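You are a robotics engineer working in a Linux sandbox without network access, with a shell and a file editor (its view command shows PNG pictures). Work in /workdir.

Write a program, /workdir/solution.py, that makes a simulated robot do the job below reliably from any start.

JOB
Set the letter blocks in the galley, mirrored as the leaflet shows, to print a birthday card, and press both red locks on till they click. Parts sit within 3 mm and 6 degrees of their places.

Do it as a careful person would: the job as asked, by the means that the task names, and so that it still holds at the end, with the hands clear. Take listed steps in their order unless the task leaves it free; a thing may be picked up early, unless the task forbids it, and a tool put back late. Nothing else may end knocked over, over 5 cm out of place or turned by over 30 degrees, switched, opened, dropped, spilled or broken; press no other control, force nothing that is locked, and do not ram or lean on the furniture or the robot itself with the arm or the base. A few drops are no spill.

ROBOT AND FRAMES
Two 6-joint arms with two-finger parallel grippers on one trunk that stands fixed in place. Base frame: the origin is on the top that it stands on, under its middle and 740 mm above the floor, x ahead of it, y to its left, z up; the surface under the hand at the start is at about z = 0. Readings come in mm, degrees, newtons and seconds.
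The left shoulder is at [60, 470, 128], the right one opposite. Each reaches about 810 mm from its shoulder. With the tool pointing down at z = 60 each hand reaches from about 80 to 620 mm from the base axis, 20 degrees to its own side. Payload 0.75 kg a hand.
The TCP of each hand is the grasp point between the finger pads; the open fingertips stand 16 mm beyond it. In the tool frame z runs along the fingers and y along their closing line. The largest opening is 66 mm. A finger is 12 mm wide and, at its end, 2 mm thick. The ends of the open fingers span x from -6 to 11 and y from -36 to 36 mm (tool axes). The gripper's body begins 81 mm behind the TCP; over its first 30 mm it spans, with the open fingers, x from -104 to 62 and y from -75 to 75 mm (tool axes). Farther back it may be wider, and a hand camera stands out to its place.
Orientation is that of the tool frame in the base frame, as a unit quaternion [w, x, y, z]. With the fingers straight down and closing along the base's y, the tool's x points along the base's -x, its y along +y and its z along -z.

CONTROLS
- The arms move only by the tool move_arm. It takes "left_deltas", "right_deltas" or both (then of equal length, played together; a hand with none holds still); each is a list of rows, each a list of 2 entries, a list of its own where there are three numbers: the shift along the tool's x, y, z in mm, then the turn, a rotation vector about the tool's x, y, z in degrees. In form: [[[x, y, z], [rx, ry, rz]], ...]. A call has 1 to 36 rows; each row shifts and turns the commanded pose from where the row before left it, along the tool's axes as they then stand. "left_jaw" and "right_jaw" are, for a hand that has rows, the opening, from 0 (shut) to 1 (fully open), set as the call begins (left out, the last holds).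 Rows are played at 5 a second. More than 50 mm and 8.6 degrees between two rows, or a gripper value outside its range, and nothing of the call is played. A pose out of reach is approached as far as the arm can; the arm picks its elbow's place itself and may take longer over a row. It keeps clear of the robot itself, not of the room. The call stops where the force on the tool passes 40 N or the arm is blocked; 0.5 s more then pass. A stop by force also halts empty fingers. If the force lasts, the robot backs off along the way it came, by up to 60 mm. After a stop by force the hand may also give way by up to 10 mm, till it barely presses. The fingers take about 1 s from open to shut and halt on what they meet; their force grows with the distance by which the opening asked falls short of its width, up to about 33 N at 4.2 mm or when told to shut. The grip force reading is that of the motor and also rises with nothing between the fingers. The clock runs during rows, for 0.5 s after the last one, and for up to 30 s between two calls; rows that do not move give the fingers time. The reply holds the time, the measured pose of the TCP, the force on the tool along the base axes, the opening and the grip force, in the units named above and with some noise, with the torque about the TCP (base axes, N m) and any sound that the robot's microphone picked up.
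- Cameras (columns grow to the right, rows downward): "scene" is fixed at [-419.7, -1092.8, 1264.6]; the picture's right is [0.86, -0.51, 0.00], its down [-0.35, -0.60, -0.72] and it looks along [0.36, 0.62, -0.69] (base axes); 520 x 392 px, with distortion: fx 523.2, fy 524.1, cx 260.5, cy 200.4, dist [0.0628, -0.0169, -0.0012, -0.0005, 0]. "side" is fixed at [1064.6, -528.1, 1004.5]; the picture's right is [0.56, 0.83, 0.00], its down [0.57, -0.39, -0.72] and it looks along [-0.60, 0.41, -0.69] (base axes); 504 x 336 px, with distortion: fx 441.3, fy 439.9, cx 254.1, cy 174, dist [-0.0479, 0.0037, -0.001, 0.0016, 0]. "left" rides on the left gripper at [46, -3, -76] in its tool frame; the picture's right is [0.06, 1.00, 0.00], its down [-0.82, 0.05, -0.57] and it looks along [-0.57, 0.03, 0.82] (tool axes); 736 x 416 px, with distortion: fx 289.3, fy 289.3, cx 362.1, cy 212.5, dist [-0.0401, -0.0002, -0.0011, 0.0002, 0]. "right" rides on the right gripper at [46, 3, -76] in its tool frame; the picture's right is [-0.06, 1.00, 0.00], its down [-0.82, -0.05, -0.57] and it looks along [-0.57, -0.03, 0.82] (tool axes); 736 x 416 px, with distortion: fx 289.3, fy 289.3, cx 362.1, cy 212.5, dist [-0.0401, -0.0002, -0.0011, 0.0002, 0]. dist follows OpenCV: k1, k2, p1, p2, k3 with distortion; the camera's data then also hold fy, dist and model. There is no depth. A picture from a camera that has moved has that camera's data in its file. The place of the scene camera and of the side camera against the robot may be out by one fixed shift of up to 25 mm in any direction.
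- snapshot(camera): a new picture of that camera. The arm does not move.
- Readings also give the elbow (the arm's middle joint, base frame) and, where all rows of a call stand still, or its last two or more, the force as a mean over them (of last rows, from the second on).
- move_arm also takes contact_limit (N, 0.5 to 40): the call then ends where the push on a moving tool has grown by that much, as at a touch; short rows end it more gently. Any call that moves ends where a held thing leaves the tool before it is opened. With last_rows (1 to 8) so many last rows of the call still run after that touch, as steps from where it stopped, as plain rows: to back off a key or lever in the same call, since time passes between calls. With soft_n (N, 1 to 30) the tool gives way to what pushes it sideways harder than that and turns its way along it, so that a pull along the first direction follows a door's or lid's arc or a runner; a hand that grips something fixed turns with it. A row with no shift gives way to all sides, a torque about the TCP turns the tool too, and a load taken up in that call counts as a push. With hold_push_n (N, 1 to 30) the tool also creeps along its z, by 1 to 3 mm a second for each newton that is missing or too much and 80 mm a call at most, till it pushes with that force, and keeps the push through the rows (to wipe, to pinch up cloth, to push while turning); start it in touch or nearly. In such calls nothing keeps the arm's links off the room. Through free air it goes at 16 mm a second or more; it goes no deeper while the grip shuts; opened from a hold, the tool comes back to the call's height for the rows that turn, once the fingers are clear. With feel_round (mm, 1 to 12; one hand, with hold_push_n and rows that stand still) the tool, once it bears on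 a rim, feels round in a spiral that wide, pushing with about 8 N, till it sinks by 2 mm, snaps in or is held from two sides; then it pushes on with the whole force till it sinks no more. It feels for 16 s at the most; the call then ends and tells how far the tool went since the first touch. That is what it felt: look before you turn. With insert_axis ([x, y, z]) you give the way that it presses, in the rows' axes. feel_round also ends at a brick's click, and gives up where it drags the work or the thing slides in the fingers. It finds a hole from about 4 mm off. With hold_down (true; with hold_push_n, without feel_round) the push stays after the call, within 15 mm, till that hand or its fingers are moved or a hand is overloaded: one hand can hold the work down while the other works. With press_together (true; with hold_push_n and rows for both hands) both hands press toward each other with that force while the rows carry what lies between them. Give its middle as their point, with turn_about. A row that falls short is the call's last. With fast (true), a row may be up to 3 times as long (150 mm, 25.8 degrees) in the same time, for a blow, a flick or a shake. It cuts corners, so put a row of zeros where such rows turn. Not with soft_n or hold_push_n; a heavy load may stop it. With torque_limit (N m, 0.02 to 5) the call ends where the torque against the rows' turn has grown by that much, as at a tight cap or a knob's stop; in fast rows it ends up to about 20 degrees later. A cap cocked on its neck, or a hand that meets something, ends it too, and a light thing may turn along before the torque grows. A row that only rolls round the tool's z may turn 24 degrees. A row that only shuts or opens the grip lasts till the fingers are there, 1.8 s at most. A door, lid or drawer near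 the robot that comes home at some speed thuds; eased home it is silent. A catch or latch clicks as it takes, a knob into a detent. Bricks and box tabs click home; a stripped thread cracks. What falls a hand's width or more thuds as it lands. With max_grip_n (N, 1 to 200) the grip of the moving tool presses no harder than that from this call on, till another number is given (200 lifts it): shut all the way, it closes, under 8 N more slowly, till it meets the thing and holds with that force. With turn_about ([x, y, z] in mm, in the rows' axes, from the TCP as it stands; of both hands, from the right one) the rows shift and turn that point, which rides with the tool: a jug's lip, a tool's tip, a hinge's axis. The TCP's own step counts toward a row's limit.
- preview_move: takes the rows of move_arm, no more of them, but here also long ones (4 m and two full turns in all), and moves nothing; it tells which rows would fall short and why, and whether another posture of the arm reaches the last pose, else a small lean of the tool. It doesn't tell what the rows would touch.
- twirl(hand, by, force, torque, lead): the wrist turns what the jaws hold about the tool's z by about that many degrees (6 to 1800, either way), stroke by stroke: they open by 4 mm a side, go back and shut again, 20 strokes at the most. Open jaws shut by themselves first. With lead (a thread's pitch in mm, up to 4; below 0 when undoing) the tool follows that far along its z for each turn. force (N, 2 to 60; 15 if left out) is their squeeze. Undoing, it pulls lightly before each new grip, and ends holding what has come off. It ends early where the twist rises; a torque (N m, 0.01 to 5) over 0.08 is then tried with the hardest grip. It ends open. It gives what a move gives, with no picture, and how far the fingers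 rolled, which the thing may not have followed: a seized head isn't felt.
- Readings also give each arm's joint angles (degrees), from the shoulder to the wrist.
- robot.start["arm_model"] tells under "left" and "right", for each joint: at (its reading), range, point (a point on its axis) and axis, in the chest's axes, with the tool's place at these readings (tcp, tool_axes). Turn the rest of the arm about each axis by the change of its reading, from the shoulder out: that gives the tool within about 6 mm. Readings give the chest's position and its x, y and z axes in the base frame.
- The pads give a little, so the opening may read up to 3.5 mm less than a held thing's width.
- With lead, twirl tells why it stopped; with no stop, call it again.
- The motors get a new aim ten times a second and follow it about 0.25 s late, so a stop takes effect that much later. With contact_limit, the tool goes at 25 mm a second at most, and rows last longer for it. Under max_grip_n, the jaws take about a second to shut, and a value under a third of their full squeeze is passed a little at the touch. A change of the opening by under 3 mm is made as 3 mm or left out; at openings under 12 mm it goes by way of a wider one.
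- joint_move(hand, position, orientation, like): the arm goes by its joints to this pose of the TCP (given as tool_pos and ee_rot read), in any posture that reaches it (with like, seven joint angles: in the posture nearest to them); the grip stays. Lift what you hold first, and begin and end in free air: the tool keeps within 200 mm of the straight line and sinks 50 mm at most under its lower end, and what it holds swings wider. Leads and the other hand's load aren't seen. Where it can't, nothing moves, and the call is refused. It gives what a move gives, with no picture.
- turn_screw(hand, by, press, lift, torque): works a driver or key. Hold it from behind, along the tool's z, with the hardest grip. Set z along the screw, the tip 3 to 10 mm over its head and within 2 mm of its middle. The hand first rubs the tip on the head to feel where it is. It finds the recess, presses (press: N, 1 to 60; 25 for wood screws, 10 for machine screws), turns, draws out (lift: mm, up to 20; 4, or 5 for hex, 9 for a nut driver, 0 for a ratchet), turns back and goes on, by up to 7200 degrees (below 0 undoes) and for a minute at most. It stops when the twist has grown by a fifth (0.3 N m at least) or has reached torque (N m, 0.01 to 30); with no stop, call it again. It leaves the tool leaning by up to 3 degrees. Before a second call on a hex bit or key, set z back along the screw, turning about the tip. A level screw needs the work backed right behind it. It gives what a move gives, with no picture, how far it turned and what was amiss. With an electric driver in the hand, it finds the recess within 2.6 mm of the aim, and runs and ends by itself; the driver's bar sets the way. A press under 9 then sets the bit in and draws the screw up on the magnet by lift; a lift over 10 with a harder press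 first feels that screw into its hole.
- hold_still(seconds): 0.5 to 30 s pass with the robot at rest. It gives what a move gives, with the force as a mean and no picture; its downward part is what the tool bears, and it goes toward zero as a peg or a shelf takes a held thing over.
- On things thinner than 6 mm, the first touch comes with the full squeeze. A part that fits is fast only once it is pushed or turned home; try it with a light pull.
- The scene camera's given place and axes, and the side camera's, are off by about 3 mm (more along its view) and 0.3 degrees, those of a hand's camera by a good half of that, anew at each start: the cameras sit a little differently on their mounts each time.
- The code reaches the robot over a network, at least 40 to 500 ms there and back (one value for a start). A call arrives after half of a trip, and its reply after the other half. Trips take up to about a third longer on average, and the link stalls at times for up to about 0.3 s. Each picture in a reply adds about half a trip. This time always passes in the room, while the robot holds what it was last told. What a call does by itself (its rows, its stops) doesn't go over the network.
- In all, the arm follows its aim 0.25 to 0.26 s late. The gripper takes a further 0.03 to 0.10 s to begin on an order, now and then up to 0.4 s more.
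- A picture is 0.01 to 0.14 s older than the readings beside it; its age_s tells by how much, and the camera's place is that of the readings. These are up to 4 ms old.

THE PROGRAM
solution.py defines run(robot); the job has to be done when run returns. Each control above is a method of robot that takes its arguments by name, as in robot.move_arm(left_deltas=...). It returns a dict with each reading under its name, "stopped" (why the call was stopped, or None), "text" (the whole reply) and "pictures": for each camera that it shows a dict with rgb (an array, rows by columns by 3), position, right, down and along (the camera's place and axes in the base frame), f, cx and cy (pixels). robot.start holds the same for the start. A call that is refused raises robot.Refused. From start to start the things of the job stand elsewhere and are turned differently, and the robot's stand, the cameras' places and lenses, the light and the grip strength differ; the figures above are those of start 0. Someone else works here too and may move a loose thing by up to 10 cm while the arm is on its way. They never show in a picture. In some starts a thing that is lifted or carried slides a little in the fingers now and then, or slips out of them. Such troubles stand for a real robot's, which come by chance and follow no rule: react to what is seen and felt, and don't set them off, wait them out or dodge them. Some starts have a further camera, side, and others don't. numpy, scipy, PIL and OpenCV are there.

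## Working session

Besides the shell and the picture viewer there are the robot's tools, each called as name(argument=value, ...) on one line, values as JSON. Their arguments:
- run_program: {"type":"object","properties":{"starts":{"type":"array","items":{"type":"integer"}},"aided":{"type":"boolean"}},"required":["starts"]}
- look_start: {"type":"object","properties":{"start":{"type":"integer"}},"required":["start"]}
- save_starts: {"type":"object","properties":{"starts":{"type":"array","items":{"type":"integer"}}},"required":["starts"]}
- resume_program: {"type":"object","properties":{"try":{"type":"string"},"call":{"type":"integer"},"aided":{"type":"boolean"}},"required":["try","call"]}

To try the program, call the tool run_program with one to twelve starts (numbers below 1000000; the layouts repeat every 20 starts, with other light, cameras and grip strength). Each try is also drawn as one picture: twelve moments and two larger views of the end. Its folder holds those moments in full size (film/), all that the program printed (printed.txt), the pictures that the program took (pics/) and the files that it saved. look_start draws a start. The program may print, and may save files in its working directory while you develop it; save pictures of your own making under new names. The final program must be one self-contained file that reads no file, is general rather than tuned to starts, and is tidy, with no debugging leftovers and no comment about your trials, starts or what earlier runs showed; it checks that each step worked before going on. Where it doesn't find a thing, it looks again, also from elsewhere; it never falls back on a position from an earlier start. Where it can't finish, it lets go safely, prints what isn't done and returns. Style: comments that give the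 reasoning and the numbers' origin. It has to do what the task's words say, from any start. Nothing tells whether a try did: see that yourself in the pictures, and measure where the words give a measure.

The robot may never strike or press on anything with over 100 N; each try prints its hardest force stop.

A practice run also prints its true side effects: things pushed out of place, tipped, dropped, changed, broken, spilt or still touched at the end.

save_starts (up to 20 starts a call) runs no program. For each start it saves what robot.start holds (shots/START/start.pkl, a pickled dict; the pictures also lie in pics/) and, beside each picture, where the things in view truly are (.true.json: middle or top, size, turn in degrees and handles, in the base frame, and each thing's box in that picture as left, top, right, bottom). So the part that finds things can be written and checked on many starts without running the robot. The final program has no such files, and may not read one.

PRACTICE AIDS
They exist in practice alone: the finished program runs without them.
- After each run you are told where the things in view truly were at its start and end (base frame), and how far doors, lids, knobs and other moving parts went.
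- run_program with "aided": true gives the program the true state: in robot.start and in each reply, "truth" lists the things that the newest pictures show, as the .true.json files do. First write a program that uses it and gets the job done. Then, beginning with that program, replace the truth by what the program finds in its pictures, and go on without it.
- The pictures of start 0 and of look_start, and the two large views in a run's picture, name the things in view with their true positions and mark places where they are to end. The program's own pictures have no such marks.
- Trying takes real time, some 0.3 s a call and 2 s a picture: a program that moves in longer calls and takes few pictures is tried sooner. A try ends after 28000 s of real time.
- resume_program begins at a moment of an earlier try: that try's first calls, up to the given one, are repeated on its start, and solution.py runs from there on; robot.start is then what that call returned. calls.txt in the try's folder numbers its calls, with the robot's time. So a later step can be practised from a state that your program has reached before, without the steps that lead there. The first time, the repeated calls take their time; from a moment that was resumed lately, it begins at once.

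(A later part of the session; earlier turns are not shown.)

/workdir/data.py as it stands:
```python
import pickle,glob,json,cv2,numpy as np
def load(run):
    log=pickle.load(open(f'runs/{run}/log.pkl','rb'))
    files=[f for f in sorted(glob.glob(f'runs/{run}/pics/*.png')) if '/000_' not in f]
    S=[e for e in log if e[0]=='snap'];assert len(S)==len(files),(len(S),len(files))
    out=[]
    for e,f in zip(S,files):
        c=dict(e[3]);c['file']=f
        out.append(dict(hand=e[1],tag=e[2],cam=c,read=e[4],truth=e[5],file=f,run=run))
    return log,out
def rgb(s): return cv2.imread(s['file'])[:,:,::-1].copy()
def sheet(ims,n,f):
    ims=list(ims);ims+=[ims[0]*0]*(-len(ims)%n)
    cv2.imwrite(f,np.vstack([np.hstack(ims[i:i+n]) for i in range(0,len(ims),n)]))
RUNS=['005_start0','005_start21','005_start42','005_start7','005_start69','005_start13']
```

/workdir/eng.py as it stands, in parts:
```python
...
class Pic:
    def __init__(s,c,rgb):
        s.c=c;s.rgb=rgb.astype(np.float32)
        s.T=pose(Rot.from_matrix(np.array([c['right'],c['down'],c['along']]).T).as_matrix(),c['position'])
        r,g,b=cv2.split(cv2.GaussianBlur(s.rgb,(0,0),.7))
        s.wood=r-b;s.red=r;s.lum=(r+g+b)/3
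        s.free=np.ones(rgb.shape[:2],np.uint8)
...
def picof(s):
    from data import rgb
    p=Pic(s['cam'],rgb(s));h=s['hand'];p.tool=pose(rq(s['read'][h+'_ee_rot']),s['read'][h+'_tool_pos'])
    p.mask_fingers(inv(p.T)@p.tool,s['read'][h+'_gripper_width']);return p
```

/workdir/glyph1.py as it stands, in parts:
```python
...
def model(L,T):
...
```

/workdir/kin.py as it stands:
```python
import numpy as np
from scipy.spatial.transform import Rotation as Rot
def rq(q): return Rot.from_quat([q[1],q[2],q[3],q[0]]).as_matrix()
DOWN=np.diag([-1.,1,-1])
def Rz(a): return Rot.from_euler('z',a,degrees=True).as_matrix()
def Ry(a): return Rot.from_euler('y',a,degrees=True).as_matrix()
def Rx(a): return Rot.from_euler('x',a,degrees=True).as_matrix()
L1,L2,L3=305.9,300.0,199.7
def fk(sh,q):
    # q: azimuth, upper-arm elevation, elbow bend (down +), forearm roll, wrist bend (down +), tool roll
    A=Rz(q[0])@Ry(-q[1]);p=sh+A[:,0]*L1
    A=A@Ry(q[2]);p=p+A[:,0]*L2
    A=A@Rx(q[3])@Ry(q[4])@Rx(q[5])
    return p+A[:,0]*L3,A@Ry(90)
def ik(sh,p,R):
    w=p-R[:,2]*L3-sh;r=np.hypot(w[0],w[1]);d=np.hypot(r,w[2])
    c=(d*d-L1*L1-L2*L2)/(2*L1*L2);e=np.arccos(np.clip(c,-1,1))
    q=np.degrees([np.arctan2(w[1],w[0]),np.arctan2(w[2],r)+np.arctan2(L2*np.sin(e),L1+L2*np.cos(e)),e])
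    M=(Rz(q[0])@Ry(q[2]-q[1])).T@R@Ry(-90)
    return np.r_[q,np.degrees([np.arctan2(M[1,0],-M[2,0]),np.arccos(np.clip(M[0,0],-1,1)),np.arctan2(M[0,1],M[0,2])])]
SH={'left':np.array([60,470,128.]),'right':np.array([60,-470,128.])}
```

```bash
cd /workdir; cat > fr2.py <<'E'
from eng import *;from data import *
np.set_printoptions(linewidth=200,suppress=True,precision=2,formatter={'float':lambda x:f'{x:6.2f}'})
for r,h in((RUNS[3],'left'),(RUNS[5],'right')):
    log,S=load(r)
    M=[e for e in log if e[0] in('move','jm') and e[1]==h][-28:-2]
    C=np.array([ik(SH[h],e[2],e[3]) for e in M]);Q=np.array([ik(SH[h],np.array(e[4][h+'_tool_pos']),rq(e[4][h+'_ee_rot'])) for e in M])
    print(Q[0])
    for c,q,b in zip(np.diff(C,axis=0),np.diff(Q,axis=0),(C-Q)[1:]):print('|'.join(f'{c[j]:5.2f} {q[j]:5.2f} {b[j]:5.2f}' for j in range(6)))
print([repr(x) for x in S[0]['cam']['right']],repr(S[0]['cam']['position'][0]))
E
python3 fr2.py
```

```text
[-65.28  25.50  25.84   2.76  86.55 -30.67]
 0.06  0.01  0.29|-0.45 -0.80  0.84|-2.64 -3.24 -0.53|-0.01 -0.00  0.07| 2.18  2.44 -0.24| 0.17  0.02 -0.27
-0.69 -0.02 -0.38| 1.41  0.20  2.04| 2.53  2.73 -0.73| 0.06  0.04  0.09|-1.08 -1.46  0.13|-0.74 -0.59 -0.43
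-0.06 -0.04 -0.41| 1.29  1.27  2.06| 3.22  3.15 -0.67| 0.01  0.01  0.09|-1.92 -1.87  0.08|-0.16 -0.13 -0.46
 0.80  0.03  0.36|-0.76  0.51  0.79|-3.59 -1.87 -2.38|-0.07 -0.08  0.10| 2.79  2.13  0.74| 0.94  0.25  0.23
-0.10  0.06  0.20|-2.10 -1.39  0.08|-2.33 -2.68 -2.03| 0.01 -0.05  0.15| 0.23  0.55  0.42|-0.09  0.10  0.04
-0.04 -0.01  0.17| 0.14 -0.27  0.49|-0.05 -0.95 -1.13| 0.00 -0.00  0.15| 0.19  0.68 -0.07|-0.03  0.02 -0.01
 0.06 -0.05  0.28| 0.70 -0.28  1.47| 1.37  0.33 -0.10|-0.00  0.16 -0.01|-0.67 -0.44 -0.30| 0.02 -0.18  0.20
-0.15  0.05  0.08| 0.67 -0.26  2.40| 1.88  1.73  0.05| 0.02 -0.14  0.14|-1.20 -1.10 -0.39|-0.21  0.19 -0.21
 0.51  0.24  0.35| 0.49  0.60  2.28| 1.22  1.32 -0.05|-0.04  0.08  0.02|-0.75 -0.80 -0.34| 0.47  0.09  0.17
 0.12  0.09  0.37| 1.15  1.23  2.21| 1.89  2.07 -0.23|-0.01 -0.00  0.01|-0.74 -0.85 -0.24| 0.08  0.05  0.20
-1.03 -0.29 -0.36| 0.09 -0.00  2.30| 0.56  0.25  0.07| 0.09  0.01  0.09|-0.42 -0.23 -0.42|-1.05 -0.31 -0.55
 0.53 -0.05  0.22|-2.50 -0.36  0.16|-5.65 -3.84 -1.73|-0.05 -0.10  0.14| 3.12  2.35  0.35| 0.68 -0.05  0.19
 0.06 -0.01  0.28|-0.65 -0.90  0.41|-0.85 -1.37 -1.20|-0.01  0.07  0.06| 0.19  0.55 -0.01| 0.07  0.16  0.10
-0.57  0.01 -0.30| 1.56 -0.12  2.08| 3.79  3.05 -0.47| 0.05 -0.06  0.17|-2.20 -2.04 -0.17|-0.68 -0.11 -0.47
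 0.29 -0.02  0.01| 3.24  3.30  2.02| 4.91  4.96 -0.52|-0.02  0.01  0.14|-1.68 -1.82 -0.03| 0.20  0.00 -0.27
 0.31  0.03  0.29|-5.34 -3.83  0.51|-10.11 -9.31 -1.31|-0.04 -0.04  0.14| 4.74  4.58  0.12| 0.55  0.16  0.12
 0.07  0.04  0.32| 1.08 -0.63  2.22| 2.61  1.17  0.13|-0.00  0.04  0.10|-1.53 -1.07 -0.34|-0.01 -0.03  0.14
-0.44 -0.00 -0.12|-1.19  0.23  0.80|-2.43 -1.28 -1.02| 0.03  0.02  0.11| 1.26  1.02 -0.10|-0.38  0.06 -0.30
 0.39 -0.04  0.31| 3.23  1.51  2.53| 6.34  4.97  0.35|-0.03  0.05  0.04|-3.13 -2.72 -0.50| 0.24 -0.08  0.02
-0.68 -0.02 -0.36|-1.05  0.51  0.97|-3.18 -2.19 -0.64| 0.05  0.04  0.04| 2.17  1.90 -0.23|-0.58 -0.16 -0.40
 0.30 -0.01 -0.05|-2.74 -2.55  0.78|-5.01 -4.99 -0.65|-0.03 -0.06  0.08| 2.25  2.20 -0.18| 0.41 -0.01  0.02
 1.16  0.80  0.31| 5.37  3.17  2.98|10.28  8.42  1.20|-0.09  0.00 -0.01|-4.96 -4.40 -0.74| 0.91  0.81  0.12
-1.05 -0.56 -0.17|-3.62 -1.29  0.65|-6.61 -4.71 -0.70| 0.08 -0.03  0.10| 3.04  2.71 -0.41|-0.90 -0.42 -0.37
 0.19 -0.04  0.06| 0.15 -0.35  1.15| 1.21  0.45  0.06|-0.01  0.02  0.07|-1.06 -1.12 -0.36| 0.14  0.02 -0.25
 0.29  0.05  0.30|-2.87 -1.78  0.05|-5.15 -3.05 -2.05|-0.03 -0.09  0.14| 2.26  1.50  0.40| 0.40  0.01  0.14
[ 62.72  27.94  27.55   0.53  94.91  18.04]
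-0.20 -0.18 -0.41|-4.68 -3.02 -0.11|-10.26 -9.28 -3.07| 0.00  0.10 -0.04| 5.59  5.13  1.34|-0.15  0.14  0.06
 0.01 -0.06 -0.34| 4.86  3.10  1.65| 8.71  7.27 -1.63|-0.01  0.01 -0.05|-3.85 -3.44  0.93|-0.03 -0.10  0.13
-0.02  0.04 -0.40|-0.59 -0.11  1.17|-1.07 -0.27 -2.42| 0.00 -0.10  0.05| 0.48  0.40  1.01|-0.01  0.03  0.08
-0.24 -0.36 -0.28| 0.99  0.28  1.89| 2.09  0.96 -1.29|-0.01  0.16 -0.13|-1.10 -0.83  0.74|-0.25  0.00 -0.18
 0.41  0.03  0.10|-0.46 -0.03  1.45|-1.06 -0.10 -2.25| 0.01 -0.10 -0.01| 0.60  0.31  1.03| 0.42  0.02  0.22
 0.06  0.03  0.14| 0.53  0.03  1.96| 0.86 -0.01 -1.39| 0.00 -0.07  0.06|-0.32 -0.05  0.76| 0.06  0.02  0.26
-0.10 -0.04  0.08|-1.10  0.02  0.84|-1.98 -0.85 -2.52|-0.00  0.10 -0.04| 0.89  0.63  1.01|-0.09  0.02  0.14
 0.19 -0.00  0.27| 1.24  0.21  1.87| 3.05  1.77 -1.24| 0.00  0.00 -0.04|-1.81 -1.56  0.77| 0.17  0.09  0.23
 0.10  0.07  0.30| 0.36  0.57  1.67|-0.26  0.19 -1.69| 0.00 -0.07  0.04| 0.61  0.29  1.09| 0.11 -0.08  0.42
-0.37 -0.00 -0.07|-1.08 -0.02  0.61|-0.66 -0.21 -2.14|-0.01  0.10 -0.08|-0.41 -0.04  0.72|-0.37  0.05 -0.01
-0.38 -0.08 -0.37| 2.29  1.14  1.76| 2.26  1.53 -1.41|-0.01 -0.03 -0.06| 0.04 -0.07  0.83|-0.38  0.02 -0.41
 0.57 -0.07  0.28|-1.01  0.07  0.68|-1.07 -0.32 -2.16| 0.02  0.02 -0.06| 0.05  0.07  0.81| 0.58 -0.06  0.23
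-0.12  0.05  0.10|-1.24 -0.58  0.01|-2.63 -2.23 -2.56|-0.00 -0.04 -0.02| 1.39  1.25  0.95|-0.11  0.06  0.06
 0.08  0.00  0.18| 0.20  0.00  0.22| 0.62  0.00 -1.95| 0.00  0.00 -0.02|-0.41  0.00  0.54| 0.07  0.00  0.13
-0.12 -0.01  0.07|-0.52 -0.44  0.14|-0.83 -0.44 -2.33|-0.00 -0.00 -0.03| 0.31 -0.01  0.86|-0.11 -0.01  0.03
-0.04  0.01  0.02| 0.45 -0.12  0.71| 0.42 -0.21 -1.71|-0.00 -0.01 -0.01| 0.03  0.25  0.64|-0.04  0.01 -0.02
 0.42  0.12  0.31|-0.26  0.26  0.19|-0.36  0.44 -2.51| 0.01  0.09 -0.09| 0.10 -0.26  1.00| 0.42  0.02  0.37
-0.27  0.05 -0.00|-0.03 -0.04  0.20| 0.09 -0.09 -2.34|-0.01  0.00 -0.10|-0.11  0.05  0.84|-0.27  0.05  0.05
 0.11  0.05  0.06|-0.10  0.02  0.08| 0.18  0.10 -2.25| 0.00 -0.06 -0.04|-0.29 -0.33  0.88| 0.11  0.05  0.12
-0.11 -0.01 -0.04|-0.38 -0.32  0.03|-1.50 -1.22 -2.53|-0.00 -0.01 -0.03| 1.12  1.06  0.94|-0.10  0.11 -0.09
 0.13 -0.05  0.14| 2.19  0.32  1.90| 4.27  3.07 -1.34| 0.00  0.09 -0.12|-2.08 -1.93  0.79| 0.11 -0.12  0.14
 2.04  1.97  0.22|-7.84 -5.79 -0.16|-13.83 -12.13 -3.03| 0.07  0.03 -0.08| 5.96  5.49  1.26| 2.12  1.98  0.28
-2.40 -2.04 -0.14| 5.50  3.31  2.03|10.80  8.82 -1.05|-0.08 -0.02 -0.14|-5.28 -4.68  0.65|-2.47 -1.64 -0.55
 0.19  0.02  0.02|-1.26  0.15  0.63|-3.16 -0.71 -3.51| 0.01 -0.09 -0.04| 1.90  0.93  1.62| 0.21 -0.12 -0.22
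-0.47 -0.01 -0.43| 2.98  1.98  1.63| 4.89  3.05 -1.67|-0.02  0.00 -0.06|-1.90 -1.23  0.95|-0.50 -0.24 -0.47
['np.float64(-0.0604)', 'np.float64(0.9981)', 'np.float64(0.0136)'] np.float64(103.4)
```

```bash
cd /workdir; python3 -c "
from data import *
ims=[]
for r,k in((RUNS[0],1),(RUNS[3],3),(RUNS[2],0),(RUNS[5],5)):
    log,S=load(r);S=[s for s in S if s['tag']=='galley'];ims.append(rgb(S[k])[:,:,::-1])
sheet(ims,2,'v/a.png')"
```

```text
(no output)
```

View /workdir/v/a.png

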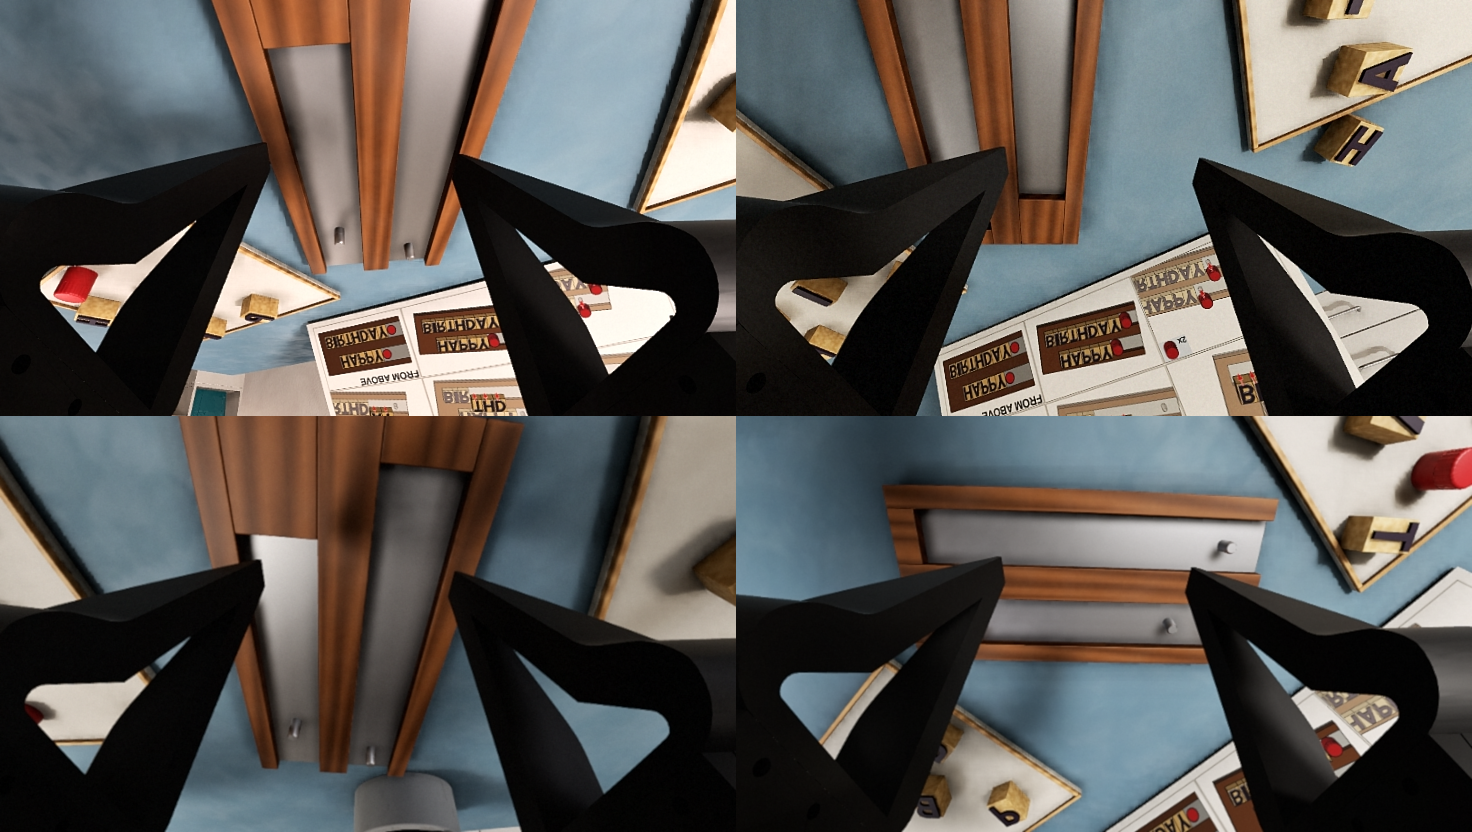

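```bash
mkdir -p /workdir/src; cd /workdir; cat > src/a_base.py <<'E'
"""Sets HAPPY BIRTHDAY in the type galley and presses the two line locks on.

The arms are soft and their readings are degrees off, while a block has under a millimetre of play in
its channel. So the galley, whose shape is known, serves as the ruler: every picture of it refines
a model of the arm's errors, and each part is steered home by pictures that show both it and the galley.

Lengths are in mm and angles in degrees. A pose is a 4 x 4 matrix. The sizes of the parts and of the
fingers are measured in the hand cameras' pictures; those of the gripper come from the robot's description.
"""
import itertools
import math
from dataclasses import dataclass

import cv2
import numpy as np
from scipy.spatial.transform import Rotation

# ---------------------------------------------------------------------------------------------- the parts

# Galley frame: origin on the table under its middle, x towards the closed end.
RAIL_TOP, FLOOR = 12.0, 4.0
CHANNEL_Y, CHANNEL_HALF = 29.05, 17.75
GALLEY_OUTLINE = [(-124.6, -60), (124, -60), (124, 60), (-124.6, 60), (-124.6, 46.8), (75.6, 46.8), (75.6, 11.3),
                  (-124.6, 11.3), (-124.6, -11.3), (104.6, -11.3), (104.6, -46.8), (-124.6, -46.8)]
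PIN_TOP = 20.0
# The leaflet starts each word at its channel's end stop and ends it at the lock's pin: word, y, stop x, pin x.
LINES = [("HAPPY", CHANNEL_Y, 75.6, -65.2), ("BIRTHDAY", -CHANNEL_Y, 104.6, -96.4)]

# Block frame: origin under its middle, y up the letter. Set right, it is parallel to the galley frame.
BLOCK_LENGTH, BODY_TOP, BLOCK_TOP = 34.0, 20.6, 23.0
WIDTH = dict(H=26.3, A=27.5, P=22.9, Y=26.6, B=23.7, I=12.4, R=24.4, T=21.8, D=25.4)
# The raised, mirrored letters: outlines run anticlockwise, holes clockwise.
GLYPHS = dict(
    H=[[(-11.1, -14.5), (-5.1, -14.5), (-5.1, -2.7), (5.1, -2.7), (5.1, -14.5), (11.1, -14.5), (11.1, 14.5),
        (5.1, 14.5), (5.1, 2.7), (-5.1, 2.7), (-5.1, 14.5), (-11.1, 14.5)]],
    A=[[(-12, -14.5), (-5.5, -14.5), (-4, -8.8), (4, -8.8), (5.5, -14.5), (12, -14.5), (3.7, 14.5), (-3.7, 14.5)],
       [(2.8, -3.9), (-2.8, -3.9), (0, 6.9)]],
    P=[[(4.2, -14.5), (9.4, -14.5), (9.4, 14.5), (-0.3, 14.5), (-4.5, 14.2), (-7.9, 11.6), (-9.7, 7.6), (-9.7, 3.4),
        (-7.9, -0.5), (-4.6, -3), (-0.2, -3.5), (4.2, -3.5)],
       [(4.2, 9.5), (4.2, 1.5), (-0.3, 1.4), (-3.4, 2), (-4.9, 5.5), (-3.4, 9.1), (-0.3, 9.7)]],
    Y=[[(-3.25, -14.5), (3.25, -14.5), (3.25, -2.3), (11.6, 14.5), (4.85, 14.5), (0, 3.6), (-4.85, 14.5),
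        (-11.6, 14.5), (-3.25, -2.3)]],
    B=[[(9.7, -14.5), (9.7, 14.5), (-0.7, 14.5), (-4.9, 13.9), (-8.1, 10.9), (-9.3, 7), (-8.5, 3.2), (-6.8, 0.9),
        (-9.7, -3), (-10.2, -7.2), (-8.8, -11.1), (-5.4, -14), (-1.2, -14.5)],
       [(4.3, 9.8), (4.3, 2.7), (-0.2, 2.5), (-3, 3.1), (-4.2, 6.3), (-3.1, 9.3), (-0.2, 10)],
       [(4.3, -2.2), (4.3, -9.7), (-0.8, -10), (-3.8, -9.2), (-5, -5.8), (-3.7, -2.7), (-0.7, -1.9)]],
    I=[[(-4.4, -14.5), (4.4, -14.5), (4.4, 14.5), (-4.4, 14.5)]],
    R=[[(4.6, -14.5), (10.3, -14.5), (10.3, 14.5), (-0.6, 14.5), (-4.7, 14), (-8.2, 11.2), (-9.9, 7.7), (-10, 3.6),
        (-8.2, -0.2), (-4.3, -3.4), (-10.5, -14.5), (-4.3, -14.5), (0.3, -3.6), (4.6, -3.6)],
       [(4.6, 9.5), (4.6, 1.5), (-0.3, 1.4), (-3.6, 2), (-5.2, 5.5), (-3.6, 9), (-0.3, 9.7)]],
    T=[[(-2.6, -14.5), (2.6, -14.5), (2.6, 9.5), (9.15, 9.5), (9.15, 14.5), (-9.15, 14.5), (-9.15, 9.5), (-2.6, 9.5)]],
    D=[[(10.6, -14.5), (10.6, 14.5), (2.9, 14.5), (-2.1, 14.1), (-6.4, 11.5), (-9.2, 7.6), (-10.7, 2.5),
        (-10.7, -2.5), (-9.2, -7.6), (-6.4, -11.5), (-2.1, -14.1), (2.9, -14.5)],
       [(4.8, 9.2), (4.8, -9.2), (2.3, -9.8), (-1.5, -8.9), (-4.3, -5), (-5.2, 0), (-4.3, 5), (-1.5, 8.9), (2.3, 9.8)]])
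SYMMETRIC = "HI"            # the same after half a turn
LOCK, LOCK_RADIUS, LOCK_TOP = "lock", 12.0, 26.0
TRAY_FLOOR = 5.0


def size(kind):
    if kind == LOCK:
        return np.array([2 * LOCK_RADIUS, 2 * LOCK_RADIUS, LOCK_TOP])
    return np.array([WIDTH[kind], BLOCK_LENGTH, BLOCK_TOP])


def corners(kind):
    """Points whose hull is the part."""
    w, l, h = size(kind)
    if kind == LOCK:
        ring = [(w / 2 * math.cos(a), w / 2 * math.sin(a)) for a in np.arange(12) * math.pi / 6]
    else:
        ring = [(-w / 2, -l / 2), (w / 2, -l / 2), (w / 2, l / 2), (-w / 2, l / 2)]
    return np.array([(x, y, z) for z in (0, h) for x, y in ring])


# ---------------------------------------------------------------------------------------------- poses

X, Y, Z = range(3)


def turn(axis, angle):
    c, s = math.cos(math.radians(angle)), math.sin(math.radians(angle))
    i, j = (axis + 1) % 3, (axis + 2) % 3
    T = np.eye(4)
    T[i, i], T[j, j], T[j, i], T[i, j] = c, c, s, -s
    return T


def shift(x=0.0, y=0.0, z=0.0):
    T = np.eye(4)
    T[:3, 3] = x, y, z
    return T


def pose(rotation, position):
    T = shift(*position)
    T[:3, :3] = rotation.as_matrix()
    return T


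def inverse(T):
    U = np.eye(4)
    U[:3, :3] = T[:3, :3].T
    U[:3, 3] = -U[:3, :3] @ T[:3, 3]
    return U


def apply(T, points):
    return np.asarray(points, float) @ T[:3, :3].T + T[:3, 3]


def twist(v):
    """The pose for a shift and a rotation vector."""
    return pose(Rotation.from_rotvec(v[3:], degrees=True), v[:3])


def untwist(T):
    return np.r_[T[:3, 3], Rotation.from_matrix(T[:3, :3]).as_rotvec(degrees=True)]


def heading(T):
    return math.degrees(math.atan2(T[1, 0] - T[0, 1], T[0, 0] + T[1, 1]))


def tilt(T):
    return math.degrees(math.acos(min(1.0, max(-1.0, T[2, 2]))))


def level(T):
    """The same place and heading, standing straight."""
    return shift(*T[:3, 3]) @ turn(Z, heading(T))


def apart(A, B):
    """Horizontal distance of two poses."""
    return math.hypot(A[0, 3] - B[0, 3], A[1, 3] - B[1, 3])


def unit(v):
    return v / (np.linalg.norm(v, axis=-1, keepdims=True) + 1e-9)


# ---------------------------------------------------------------------------------------------- the arm

DOWN = turn(Y, 180)         # fingers straight down, the camera on the side towards the robot
SHOULDERS = dict(left=(60, 470, 128), right=(60, -470, 128))
UPPER_ARM, FOREARM, HAND = 305.9, 300.0, 199.7      # from the joint axes of the arm model
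FULL_OPENING = 66.0
TIP = np.array([3.1, 0, 16])                        # the middle between the fingertips, tool frame


def forward(hand, q):
    """Tool pose for: waist, shoulder (up), elbow (down), forearm roll, wrist bend (down), tool roll."""
    return (shift(*SHOULDERS[hand]) @ turn(Z, q[0]) @ turn(Y, -q[1]) @ shift(UPPER_ARM) @ turn(Y, q[2])
            @ shift(FOREARM) @ turn(X, q[3]) @ turn(Y, q[4]) @ turn(X, q[5]) @ shift(HAND) @ turn(Y, 90))


def joints(hand, T):
    """The elbow-up joint angles for a tool pose; out of reach the elbow comes out straight."""
    w = T[:3, 3] - T[:3, 2] * HAND - SHOULDERS[hand]
    bend = math.acos(np.clip((w @ w - UPPER_ARM ** 2 - FOREARM ** 2) / (2 * UPPER_ARM * FOREARM), -1, 1))
    rise = (math.atan2(w[2], math.hypot(w[0], w[1]))
            + math.atan2(FOREARM * math.sin(bend), UPPER_ARM + FOREARM * math.cos(bend)))
    q = np.degrees([math.atan2(w[1], w[0]), rise, bend])
    M = (turn(Z, q[0]) @ turn(Y, q[2] - q[1])).T @ T @ turn(Y, -90)
    return np.r_[q, np.degrees([math.atan2(M[1, 0], -M[2, 0]), math.acos(np.clip(M[0, 0], -1, 1)),
                                math.atan2(M[0, 1], M[0, 2])])]


def levers(q):
    """How level upper arm, forearm and hand lie: their weights load the joints in this proportion."""
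    return np.cos(np.radians([q[1], q[2] - q[1], q[4] + q[2] - q[1]]))

E
cat > src/b_vision.py <<'E'

# ---------------------------------------------------------------------------------------------- pictures

WOOD, RED, SCARLET, INKLESS = range(4)      # a picture's feature layers


class Picture:
    """A hand camera's picture, with its feature layers and the mask of what may be measured."""

    def __init__(self, data):
        self.lens = np.array([[data["f"], 0, data["cx"]], [0, data["fy"], data["cy"]], [0, 0, 1]])
        self.dist = np.array(data["dist"], float)
        axes = np.array([data["right"], data["down"], data["along"]]).T
        self.read = pose(Rotation.from_matrix(axes), data["position"])      # the camera's pose as the motors tell it
        self.rgb = np.asarray(data["rgb"], np.uint8)
        self.free = np.ones(self.rgb.shape[:2], np.uint8)
        r, g, b = cv2.split(cv2.GaussianBlur(self.rgb.astype(np.float32), (0, 0), 0.7))
        # Red less blue tells wood from the grey, white and blue around it, also in shade. A lock has as little green
        # as blue, wood has more. The last layer tells bare wood from the dark letters at any brightness.
        self.layers = cv2.merge([r - b, r, r - g - 1.5 * np.maximum(g - b, 0),
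                                 0.6 * np.log(r + 20) + 2 * (r - b) / (r + b + 20)])

    def project(self, points):
        """Pixels of points in the camera's frame."""
        depth = np.maximum(points[..., 2], 1.0)
        x, y = points[..., 0] / depth, points[..., 1] / depth
        k1, k2, p1, p2, _ = self.dist
        r = np.minimum(x * x + y * y, 4)
        g = 1 + k1 * r + k2 * r * r
        u = np.stack([x * g + 2 * p1 * x * y + p2 * (r + 2 * x * x), y * g + p1 * (r + 2 * y * y) + 2 * p2 * x * y], -1)
        return u * np.diag(self.lens)[:2] + self.lens[:2, 2]

    @staticmethod
    def sample(image, pixels):
        u = pixels.astype(np.float32)
        if u.ndim == 2:
            return cv2.remap(image, u[None, :, 0], u[None, :, 1], cv2.INTER_LINEAR)[0]
        return cv2.remap(image, u[..., 0], u[..., 1], cv2.INTER_LINEAR)

    def plan(self, image, T, xs, ys, z):
        """The image as it falls on the plane at height z of the frame T (given in the camera's frame)."""
        x, y = np.meshgrid(xs, ys)
        return self.sample(image, self.project(apply(T, np.stack([x, y, np.full_like(x, z, float)], -1))))

    def hide(self, mask, points, margin):
        """Strikes the hull of these points (camera frame) from a mask."""
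        if points[:, 2].min() > 10:
            hull = cv2.convexHull(np.round(self.project(points)).astype(np.int32))
            cv2.fillConvexPoly(mask, hull, 0)
            cv2.polylines(mask, [hull], True, 0, 2 * margin + 1)

    def hide_fingers(self, tool, opening, margin):
        """Strikes the fingers, given the tool's pose in the camera's frame, and the picture's border."""
        self.free[:] = 1
        for side in (1, -1):
            outline = np.array([(7.9, 4.4, 16), (7.5, 0, 16), (-1.3, 0, 16), (-13.9, 1, -19), (19, 36, -35)])
            a, b, c, d, e = self.project(apply(tool, (outline + (0, opening / 2, 0)) * (1, side, 1)))
            far = a[0] + side * 900
            polygon = np.array([a, b, c, c + 5 * (d - c), (far, 900), (far, e[1] - 12), e])
            cv2.fillPoly(self.free, [np.round(polygon).astype(np.int32)], 0)
        self.free = cv2.erode(self.free, np.ones((2 * margin + 1,) * 2, np.uint8), borderValue=0)


# ---------------------------------------------------------------------------------------------- edge models
# A model takes the camera's place in the thing's frame and gives rows of: a point on an edge, the edge's
# direction, the direction in which the layer falls off across it, and the layer.

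def outline_edges(polygon, z, step, inset, layer):
    rows = []
    polygon = np.array(polygon, float)
    for a, b in zip(polygon, np.roll(polygon, -1, 0)):
        length = np.linalg.norm(b - a)
        d = (b - a) / length
        spare = min(inset, length / 2)
        n = max(1, round((length - 2 * spare) / step))
        for s in spare + (length - 2 * spare) * (np.arange(n) + 0.5) / n:
            rows.append([*(a + d * s), z, *d, 0, d[1], -d[0], 0, layer])
    return np.array(rows)


def facing(edges, eye):
    return np.sum(edges[:, 6:9] * (eye - edges[:, :3]), 1) > 0


GALLEY_EDGES = outline_edges(GALLEY_OUTLINE, RAIL_TOP, 2.0, 1.0, WOOD)
GLYPH_EDGES = {k: np.vstack([outline_edges(c, BLOCK_TOP, 1.0, 0.8, RED) for c in GLYPHS[k]]) for k in GLYPHS}
BODY_EDGES = {k: outline_edges(corners(k)[:4, :2], BODY_TOP, 1.0, 1.5, WOOD) for k in GLYPHS}


def galley_edges(_eye):
    return GALLEY_EDGES


def block_edges(letter, eye, body=True):
    """Where a wall faces the camera, the colour changes at its foot, not at its top."""
    glyph, box = GLYPH_EDGES[letter].copy(), BODY_EDGES[letter].copy()
    glyph[facing(glyph, eye), 2] = BODY_TOP
    glyph[:, 6:9] *= -1
    box[facing(box, eye), 2] = 0
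    return np.vstack([glyph, box]) if body else glyph


def lock_edges(eye):
    """The cylinder's silhouette: the far side of its top, the near side of its foot and the two lines between."""
    a = np.radians(np.arange(0, 360, 5.0))
    out = np.c_[np.cos(a), np.sin(a), 0 * a]
    rim = np.c_[LOCK_RADIUS * out, np.cross([0, 0, 1], out), out, np.full(len(a), SCARLET)]
    wall = facing(rim, eye)
    rim[:, 2] = np.where(wall, 0 if eye[2] > 0 else LOCK_TOP, LOCK_TOP if eye[2] > LOCK_TOP else 0)
    distance = math.hypot(eye[0], eye[1])
    if distance < 1.5 * LOCK_RADIUS:
        return rim
    sides = []
    for sign in (1, -1):
        b = math.atan2(eye[1], eye[0]) + sign * math.acos(LOCK_RADIUS / distance)
        n = np.array([math.cos(b), math.sin(b), 0])
        sides += [[*(LOCK_RADIUS * n + (0, 0, z)), 0, 0, 1, *n, SCARLET] for z in np.arange(2, LOCK_TOP - 1, 1.5)]
    return np.vstack([rim, sides])


def part_edges(kind, body=True):
    return lock_edges if kind == LOCK else lambda eye: block_edges(kind, eye, body)


@dataclass
class Fit:
    T: np.ndarray           # the thing in the camera's frame
    cov: np.ndarray
    edges: np.ndarray
    seen: np.ndarray        # the edge points in view
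    good: np.ndarray        # those that the picture bears out

    @property
    def quality(self):
        """The share borne out; a thing that is mostly hidden can't score high."""
        return self.good.sum() / max(self.seen.sum(), 40)


def find_edges(picture, mask, T, edges, reach):
    """Looks across each edge, up to reach pixels either way, for the strongest step near it."""
    points = edges[:, :3]
    u = picture.project(apply(T, points))
    along = unit(picture.project(apply(T, points + 0.1 * edges[:, 3:6])) - u)
    across = np.c_[along[:, 1], -along[:, 0]]
    across *= np.sign(np.sum(across * (picture.project(apply(T, points + 0.1 * edges[:, 6:9])) - u), 1))[:, None]
    steps = np.arange(-reach - 1, reach + 1.01, 0.5)
    line = u[:, None] + steps[None, :, None] * across[:, None]
    i = np.arange(len(edges))
    profile = sum(picture.sample(picture.layers, line + k * along[:, None]) for k in (-1, 0, 1)) / 3
    profile = profile[i, :, edges[:, 9].astype(int)]
    fall, steps = profile[:, :-2] - profile[:, 2:], steps[1:-1]
    peak = (fall[:, 1:-1] >= fall[:, :-2]) & (fall[:, 1:-1] > fall[:, 2:])
    score = np.where(peak, fall[:, 1:-1] * np.exp(-0.5 * (steps[1:-1] / reach) ** 2), 0)
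    k = score.argmax(1) + 1
    a, b, c = fall[i, k - 1], fall[i, k], fall[i, k + 1]
    offset = steps[k] + 0.25 * (a - c) / np.minimum(a - 2 * b + c, -1e-6)
    seen = (picture.sample(mask, u) > 0) & (apply(T, points)[:, 2] > 20)
    found = seen & (score.max(1) > 0) & (b > 3)          # 3 grey levels a pixel stand clear of the grain
    return u, across, offset, seen, found


NUDGES = [twist(0.01 * e) for e in np.eye(6)]


def fit_edges(picture, model, prior, cov, reaches, start=None, mask=None):
    """The pose that best agrees with the picture's edges and with a prior pose of covariance cov.

    Blur makes bright areas a little wider; that is fitted along, for each layer."""
    mask = picture.free if mask is None else mask
    T = prior if start is None else start
    weight = np.eye(9) / 0.25 ** 2
    weight[:6, :6] = np.linalg.inv(cov)
    x = np.zeros(9)
    for reach in reaches:
        edges = model(inverse(T)[:3, 3])
        u, across, offset, seen, found = find_edges(picture, mask, T, edges, reach)
        J = np.stack([np.sum((picture.project(apply(T @ n, edges[:, :3])) - u) * across, 1) / 0.01 for n in NUDGES]
                     + [edges[:, 9] == layer for layer in (WOOD, RED, SCARLET)], 1)
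        off_prior = np.r_[untwist(inverse(prior) @ T), 0, 0, 0]
        x[:6] = 0
        for scale in np.geomspace(reach, max(0.5, reach / 5), 5):
            w = found / (1 + ((offset - J @ x) / scale) ** 2) ** 2 / max(0.6, reach / 3) ** 2
            H = J.T @ (J * w[:, None]) + weight
            x = np.linalg.solve(H, J.T @ (w * offset) - weight @ off_prior)
        T = T @ twist(x[:6])
    return Fit(T, np.linalg.inv(H)[:6, :6], edges, seen, found & (abs(offset - J @ x) < 1))


def spread(*sigmas):
    return np.diag(np.square(np.array(sigmas, float)))


def pixels_per_mm(picture, T):
    return picture.lens[0, 0] / max(T[2, 3], 50)


# ---------------------------------------------------------------------------------------------- searching

def galley_template(step, angle):
    """+1 on the galley's wood, -1 in its channels and in a band round it."""
    half = round(152 / step)
    layers = np.zeros((2, 2 * half + 1, 2 * half + 1), np.uint8)
    for layer, polygon in zip(layers, (GALLEY_OUTLINE, [(-134, -70), (134, -70), (134, 70), (-134, 70)])):
        points = np.array(polygon) @ turn(Z, angle)[:2, :2].T / step + half
        cv2.fillPoly(layer, [np.round(points * 16).astype(np.int32)], 1, shift=4)
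    return 2 * layers[0].astype(np.float32) - layers[1]


def galley_wood(picture):
    """+1 for reddish-brown, -1 for anything else; 0 where hidden, and on the blocks' yellower wood."""
    r, g, b = cv2.split(picture.rgb.astype(np.float32))
    brown = (r - b > 0.25 * (r + 10)) & (g - b > 0.1 * (r - b))
    return np.where(brown, g - b < 0.58 * (r - b), -1.0).astype(np.float32) * picture.free


def search_galley(pictures, cameras, centre, radius, angles, step):
    """The best-matching galley poses, one for each angle, from the pictures laid together on the rails' plane."""
    span = np.arange(-radius - 152, radius + 152 + step / 2, step)
    xs, ys = centre[0] + span, centre[1] + span
    total = weight = 0
    for picture, camera in zip(pictures, cameras):
        view = picture.plan(galley_wood(picture), inverse(camera), xs, ys, RAIL_TOP)
        total, weight = total + view, weight + abs(view)
    mosaic = (total / np.maximum(weight, 1)).astype(np.float32)
    found = []
    for angle in angles:
        template = galley_template(step, angle)
        _, score, _, (i, j) = cv2.minMaxLoc(cv2.matchTemplate(mosaic, template, cv2.TM_CCORR))
        half = len(template) // 2
        found.append((score * step ** 2, shift(xs[i + half], ys[j + half]) @ turn(Z, angle)))
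    return sorted(found, key=lambda f: -f[0])


class LetterMatcher:
    """Correlates round patches of a top view with every letter at every tenth degree."""
    STEP, RADIUS = 1.5, 14      # mm a pixel, pixels

    def __init__(self):
        span = np.arange(-self.RADIUS, self.RADIUS + 1)
        i, j = np.meshgrid(span, span)
        inside = np.hypot(i, j) <= self.RADIUS
        self.i, self.j = i[inside], j[inside]
        self.keys, patterns, masks = [], [], []
        for letter, contours in GLYPHS.items():
            drawing = np.ones((256, 256), np.float32)       # 4 pixels a millimetre
            cv2.fillPoly(drawing, [np.round(np.array(c) * 4 + 128).astype(np.int32) for c in contours], 0)
            drawing = cv2.GaussianBlur(drawing, (0, 0), 3.5)
            for angle in range(0, 180 if letter in SYMMETRIC else 360, 10):
                p = np.c_[self.i, self.j] * self.STEP @ turn(Z, angle)[:2, :2]
                mask = np.all(abs(p) < size(letter)[:2] / 2, 1)
                pattern = Picture.sample(drawing, p * 4 + 128)
                self.keys.append((letter, angle))
                patterns.append(unit((pattern - pattern[mask].mean()) * mask))
                masks.append(mask)
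        self.patterns, self.masks = np.float32(patterns).T, np.float32(masks).T

    def scores(self, view, rows, columns):
        patches = view[rows[:, None] + self.j, columns[:, None] + self.i]
        patches = patches - patches.mean(1, keepdims=True)
        count = self.masks.sum(0)
        variance = np.square(patches) @ self.masks - np.square(patches @ self.masks) / count
        return patches @ self.patterns / np.sqrt(variance + 0.015 * count)      # faint patterns score low


MATCHER = LetterMatcher()


def peaks(scores, places, least, distance):
    """Indices of the best scores, no two of them closer than distance."""
    kept = []
    for k in np.argsort(-scores):
        if scores[k] < least:
            break
        if all(np.linalg.norm(places[k] - places[other]) > distance for other in kept):
            kept.append(k)
    return kept


def disc_mean(view, radius):
    n = math.ceil(radius)
    disc = np.float32(np.hypot(*np.mgrid[-n:n + 1, -n:n + 1]) <= radius)
    return cv2.filter2D(np.float32(view), -1, disc / disc.sum(), borderType=cv2.BORDER_CONSTANT)


def reaches_for(picture, T, error):
    """Search widths in pixels that close in from an error in millimetres."""
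    return np.geomspace(max(3.0, error * pixels_per_mm(picture, T)), 2, 4)


def search_parts(picture, T, x_range, y_range, cov, mask=None, kinds=None):
    """Blocks and locks that stand upright near z = 0 of the frame T (given in the camera's frame): (kind, fit, score)."""
    mask = picture.free if mask is None else mask
    step, border = MATCHER.STEP, MATCHER.RADIUS + 1
    xs, ys = (np.arange(low - border * step, high + border * step, step) for low, high in (x_range, y_range))
    blur = max(0.3, 0.5 * pixels_per_mm(picture, T @ shift(np.mean(x_range), np.mean(y_range))))
    layers = cv2.GaussianBlur(picture.layers, (0, 0), blur)
    inner = np.zeros((len(ys), len(xs)), bool)
    inner[border:-border, border:-border] = True
    found = []

    def refine(kind, row, column, angle, score):
        guess = T @ shift(xs[column], ys[row]) @ turn(Z, angle)
        fit = fit_edges(picture, part_edges(kind), guess, cov, reaches_for(picture, guess, 2.5), mask=mask)
        return kind, fit, score + fit.quality

    letters = [k for k in kinds or GLYPHS if k != LOCK]
    if letters:
        view = picture.plan(layers, T, xs, ys, BLOCK_TOP - 1)
        visible = picture.plan(mask, T, xs, ys, BLOCK_TOP - 1)
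        tan = view[..., WOOD] > 0.22 * (view[..., RED] + 10)
        rows, columns = np.nonzero(inner & (disc_mean(tan, 12) > 0.1) & (disc_mean(visible, 10) > 0.97))
        if len(rows):
            scores = MATCHER.scores(np.ascontiguousarray(view[..., INKLESS]), rows, columns)
            scores[:, [letter not in letters for letter, _ in MATCHER.keys]] = -1
            places = np.c_[rows, columns] * step
            for k in peaks(scores.max(1), places, 0.5, 14):
                # Similar letters peak at slightly different places: try the best few that differ.
                near = np.nonzero(np.linalg.norm(places - places[k], axis=1) < 5)[0]
                best = scores[near].max(0)
                trials = []
                for t in np.argsort(-best):
                    letter, angle = MATCHER.keys[t]
                    if len(trials) == 3 or best[t] < best.max() - 0.2:
                        break
                    if all(letter != l or abs((angle - a + 180) % 360 - 180) > 40 for l, a, _ in trials):
                        trials.append((letter, angle, t))
                found.append(max((refine(l, rows[n], columns[n], a, best[t]) for l, a, t in trials
                                  for n in [near[scores[near, t].argmax()]]), key=lambda f: f[2]))
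    if kinds is None or LOCK in kinds:
        # A lock is red both where its top and where its foot would be.
        red = np.float32(layers[..., SCARLET] > 0.3 * (layers[..., RED] + 25))
        cover = sum(disc_mean(picture.plan(red, T, xs, ys, z), LOCK_RADIUS / step) for z in (0, LOCK_TOP)) / 2
        cover *= inner & (picture.plan(mask, T, xs, ys, LOCK_TOP) > 0)
        rows, columns = np.nonzero((cover > 0.7) & (cover == cv2.dilate(cover, np.ones((9, 9)))))
        for k in peaks(cover[rows, columns], np.c_[rows, columns] * step, 0.7, 22)[:8]:
            found.append(refine(LOCK, rows[k], columns[k], 0, cover[rows[k], columns[k]]))
    return found


def finger_offset(pictures, tool):
    """How far the open fingers lie from where the camera's given place puts them (tool frame).

    They are black and stay put in the picture, so the brightest value of each pixel shows them cleanly."""
    picture = pictures[0]
    light = cv2.GaussianBlur(np.max([p.rgb.mean(2) for p in pictures], 0).astype(np.float32), (0, 0), 0.7)
    points, normals = [], []
    for side in (1, -1):
        for a, b, n in (((14.1, 22.6, -19.1), (7.9, 4.4, 16), 14), ((7.5, 0, 16), (-1.3, 0, 16), 8),
                        ((-1.3, 0, 16), (-13.9, 3.4, -19.1), 14)):
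            line = (np.linspace(a, b, n + 4)[2:-2] + (0, FULL_OPENING / 2, 0)) * (1, side, 1)
            d = unit(np.diff(picture.project(apply(tool, line[[0, -1]])), axis=0)[0])
            points.append(line)
            normals.append(np.tile(side * np.array([-d[1], d[0]]), (n, 1)))
    points, normals = np.vstack(points), np.vstack(normals)
    offset = np.zeros(3)
    for step, width in ((1.0, 2.5), (0.5, 1.5), (0.2, 1.0), (0.07, 0.8)):
        n = 6 if step == 1 else 3
        trials = offset + step * np.array(list(itertools.product(range(-n, n + 1), repeat=3)))
        u = picture.project(apply(tool, trials[:, None] + points))
        outside, inside = (picture.sample(light, u + s * width * normals) for s in (1, -1))
        offset = trials[np.sum((outside - inside) / (outside + inside + 40), 1).argmax()]
    return offset


def leaflet_plane(pictures, cameras):
    """The leaflet as x = a + b y + c z, from print matched between pictures and triangulated; None if not seen."""
    sift, matcher, views, cloud = cv2.SIFT_create(), cv2.BFMatcher(), [], [np.zeros((0, 3))]
    for picture, camera in zip(pictures, cameras):
        keys, codes = sift.detectAndCompute(cv2.cvtColor(picture.rgb, cv2.COLOR_RGB2GRAY), picture.free)
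        if len(keys) > 10:
            u = cv2.undistortPoints(np.array([k.pt for k in keys])[:, None], picture.lens, picture.dist)[:, 0]
            views.append((camera[:3, 3], unit(np.c_[u, np.ones(len(u))] @ camera[:3, :3].T), codes))
    for (a, rays_a, codes_a), (b, rays_b, codes_b) in itertools.combinations(views, 2):
        pairs = [m for m, n in matcher.knnMatch(codes_a, codes_b, k=2) if m.distance < 0.75 * n.distance]
        u, v = rays_a[[m.queryIdx for m in pairs]], rays_b[[m.trainIdx for m in pairs]]
        cos = np.sum(u * v, 1)
        s = (u @ (b - a) - cos * (v @ (b - a))) / (1 - cos * cos + 1e-9)
        t = cos * s - v @ (b - a)
        on_a, on_b = a + u * s[:, None], b + v * t[:, None]
        cloud.append(on_a[(np.linalg.norm(on_a - on_b, axis=1) < 2) & (cos < 0.99) & (s > 50) & (t > 50)])
    cloud = np.vstack(cloud)
    cloud = cloud[(cloud[:, 2] > 35) & (cloud[:, 0] > 300) & (cloud[:, 0] < 800)]       # above the parts, on the table
    if len(cloud) < 25:
        return None
    A, random, best = np.c_[np.ones(len(cloud)), cloud[:, 1:]], np.random.default_rng(0), np.zeros(len(cloud), bool)
    for _ in range(400):
        three = random.choice(len(cloud), 3, replace=False)
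        plane = np.linalg.lstsq(A[three], cloud[three, 0], rcond=None)[0]
        on = abs(A @ plane - cloud[:, 0]) < 3
        if on.sum() > best.sum() and abs(plane[1]) < 0.5 and 0.1 < plane[2] < 1.2:
            best = on
    return np.linalg.lstsq(A[best], cloud[best, 0], rcond=None)[0] if best.sum() >= 25 else None

E
cat > t_det.py <<'E'
import pickle,time,sys
exec(open('src/a_base.py').read()+open('src/b_vision.py').read())
from data import *
np.set_printoptions(linewidth=200,suppress=True,precision=2)
ALL=pickle.load(open('all.pkl','rb'))
def mk(s):
    p=Picture(dict(s['cam'],rgb=rgb(s)));h=s['hand'];q=s['read'][h+'_ee_rot']
    p.tool=inverse(p.read)@pose(Rotation.from_quat([*q[1:],q[0]]),s['read'][h+'_tool_pos']);return p
OFF={}
for r in RUNS:
    for h in SHOULDERS:
        P=[mk(s) for s in ALL if s['run']==r and s['hand']==h and s['tag']=='survey']
        OFF[r,h]=finger_offset(P,P[0].tool);print(r,h,OFF[r,h],finger_offset(P[:2],P[0].tool),finger_offset(P[3:],P[0].tool))
TP=[];FP=[];t0=time.time();n=0
for s in ALL:
    if s['tag']=='galley' or s['run']==RUNS[1]:continue
    p=mk(s);p.hide_fingers(p.tool@shift(*OFF[s['run'],s['hand']]),66,3);c=s['Tc'][:3,3];n+=1
    w=c[2]*1.1
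    F=search_parts(p,inverse(s['Tc'])@shift(z=2.5),(max(c[0]-w,100),min(c[0]+w,480)),(c[1]-w,c[1]+w),spread(3,3,3,.5,.5,6))
    for k,f,sc in F:
        T=s['Tc']@f.T;t=min(s['truth'],key=lambda t:np.hypot(*(t['centre'][:2]-T[:2,3])));d=T[:3,3]-[*t['centre'][:2],t['foot_top_z'][0]]
        name=LOCK if 'lock' in t['name'] else t['name'].split()[1].upper();per=180 if k in 'HI' else 360;da=0 if k==LOCK else (heading(T)-t['yaw']+per/2)%per-per/2
        row=[sc,f.quality,*d,da,f.seen.mean(),c[2],np.degrees(np.arctan2(np.hypot(*(T[:2,3]-c[:2])),c[2]-25))]
        (TP if name==k and np.hypot(*d[:2])<8 and abs(da)<10 else FP).append((k,name,row,s['file']))
print(n,time.time()-t0,len(TP),len(FP))
for k in [*GLYPHS,LOCK]:
    A=np.array([t[2] for t in TP if t[0]==k]);print(k,len(A),'score',np.percentile(A[:,0],[0,10,50]),'q',np.percentile(A[:,1],[0,10,50]),'mean',A[:,2:6].mean(0),'sd',A[:,2:6].std(0))
for t in sorted(FP,key=lambda t:-t[2][0])[:14]:print(t[0],t[1],np.array(t[2]),t[3][8:])
E
python3 t_det.py
```

```text
005_start0 left [0.13 0.93 0.97] [0.13 0.93 0.97] [0.13 0.93 0.97]
005_start0 right [ 1.87  2.7  -1.81] [ 1.87  2.7  -1.74] [ 1.87  2.7  -1.74]
005_start21 left [-0.07  0.5  -0.37] [-0.07  0.5  -0.36] [ 0.    0.5  -0.37]
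005_start21 right [-0.7   3.2  -1.87] [-0.73  3.2  -1.81] [-0.7  3.3 -1.8]
005_start42 left [-0.73 -2.23 -0.31] [-0.8  -2.27 -0.24] [-0.73 -2.2  -0.31]
005_start42 right [ 1.27 -1.3  -2.97] [ 1.27 -1.3  -2.97] [ 1.2  -1.3  -2.84]
005_start7 left [-1.63  1.13 -0.81] [-1.63  1.13 -0.81] [-1.63  1.13 -0.81]
005_start7 right [ 0.87 -1.3  -1.74] [ 0.87 -1.37 -1.81] [ 0.87 -1.3  -1.74]
005_start69 left [ 1.3  0.  -2.3] [ 1.3  0.  -2.3] [ 1.27  0.   -2.11]
005_start69 right [ 1.3   0.63 -6.66] [ 1.27  0.63 -6.67] [ 1.27  0.63 -6.61]
005_start13 left [-0.37 -1.93  2.17] [-0.37 -1.93  2.03] [-0.37 -2.    2.31]
005_start13 right [-0.37 -3.07 -0.69] [-0.37 -3.07 -0.69] [-0.37 -3.07 -0.69]
200 120.94376063346863 51 6772Traceback (most recent call last):
  File "/workdir/t_det.py", line 27, in <module>
    A=np.array([t[2] for t in TP if t[0]==k]);print(k,len(A),'score',np.percentile(A[:,0],[0,10,50]),'q',np.percentile(A[:,1],[0,10,50]),'mean',A[:,2:6].mean(0),'sd',A[:,2:6].std(0))
                                                                                   ~^^^^^
IndexError: too many indices for array: array is 1-dimensional, but 2 were indexed
```

```bash
cd /workdir; cat > t_d1.py <<'E'
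src=open('t_det.py').read().split('OFF={}')[0];exec(src)
s=[s for s in ALL if s['tag']=='survey'][1];p=mk(s);p.hide_fingers(p.tool,66,3);c=s['Tc'][:3,3];w=c[2]*1.1
F=search_parts(p,inverse(s['Tc'])@shift(z=2.5),(max(c[0]-w,100),min(c[0]+w,480)),(c[1]-w,c[1]+w),spread(3,3,3,.5,.5,6))
im=p.rgb[:,:,::-1].copy();im[p.free==0]+=np.uint8([0,30,0])
for k,f,sc in F:
    print(k,(s['Tc']@f.T)[:3,3],sc,f.quality);u=p.project(apply(f.T,f.edges[:,:3]))
    for a,g in zip(u,f.good):cv2.circle(im,tuple(np.round(a).astype(int)),0,(0,255,0) if g else (0,0,255),-1)
cv2.imwrite('v/a.png',cv2.resize(im,None,fx=1.6,fy=1.6))
E
python3 t_d1.py | head -20
```

```text
A [332.16 161.18   2.14] 1.9010628408139891 0.990990990990991
Y [399.51 265.71   1.99] 1.8703044056892395 1.0
Y [302.99 248.54   3.33] 1.8626856207847595 1.0
A [335.3  328.91   1.88] 1.8409602561512508 0.9864864864864865
I [446.33 339.06   2.05] 1.2748631077843744 0.47297297297297297
I [384.47 433.03   1.09] 1.0782352718147072 0.40540540540540543
Y [354.34 401.25   1.82] 0.9014639273211731 0.263681592039801
I [332.87 301.85   2.6 ] 0.9572433297698562 0.3108108108108108
T [288.74 409.29   2.52] 0.9403319872545274 0.30939226519337015
I [298.3  226.41   1.81] 0.9961525330672393 0.3716216216216216
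Y [324.33 402.64   2.8 ] 0.903406066087941 0.2885572139303483
T [304.01 -27.74   3.4 ] 0.8669797689216572 0.2541436464088398
Y [349.55 -48.13   3.19] 0.8570295429941434 0.26865671641791045
Y [362.25 406.99   2.97] 0.8830416688871621 0.24875621890547264
I [319.52 144.08   2.79] 0.8802590273522042 0.28378378378378377
Y [263.33  45.91   2.4 ] 0.6848668239333413 0.16477272727272727
T [317.27 -33.98   3.97] 0.839050260038007 0.23756906077348067
I [283.05 -18.09   4.73] 0.9103997220864167 0.3783783783783784
A [341.57  10.43   2.69] 0.7383601601059373 0.1891891891891892
A [325.29 495.98   2.68] 0.8173135234428955 0.25225225225225223
```

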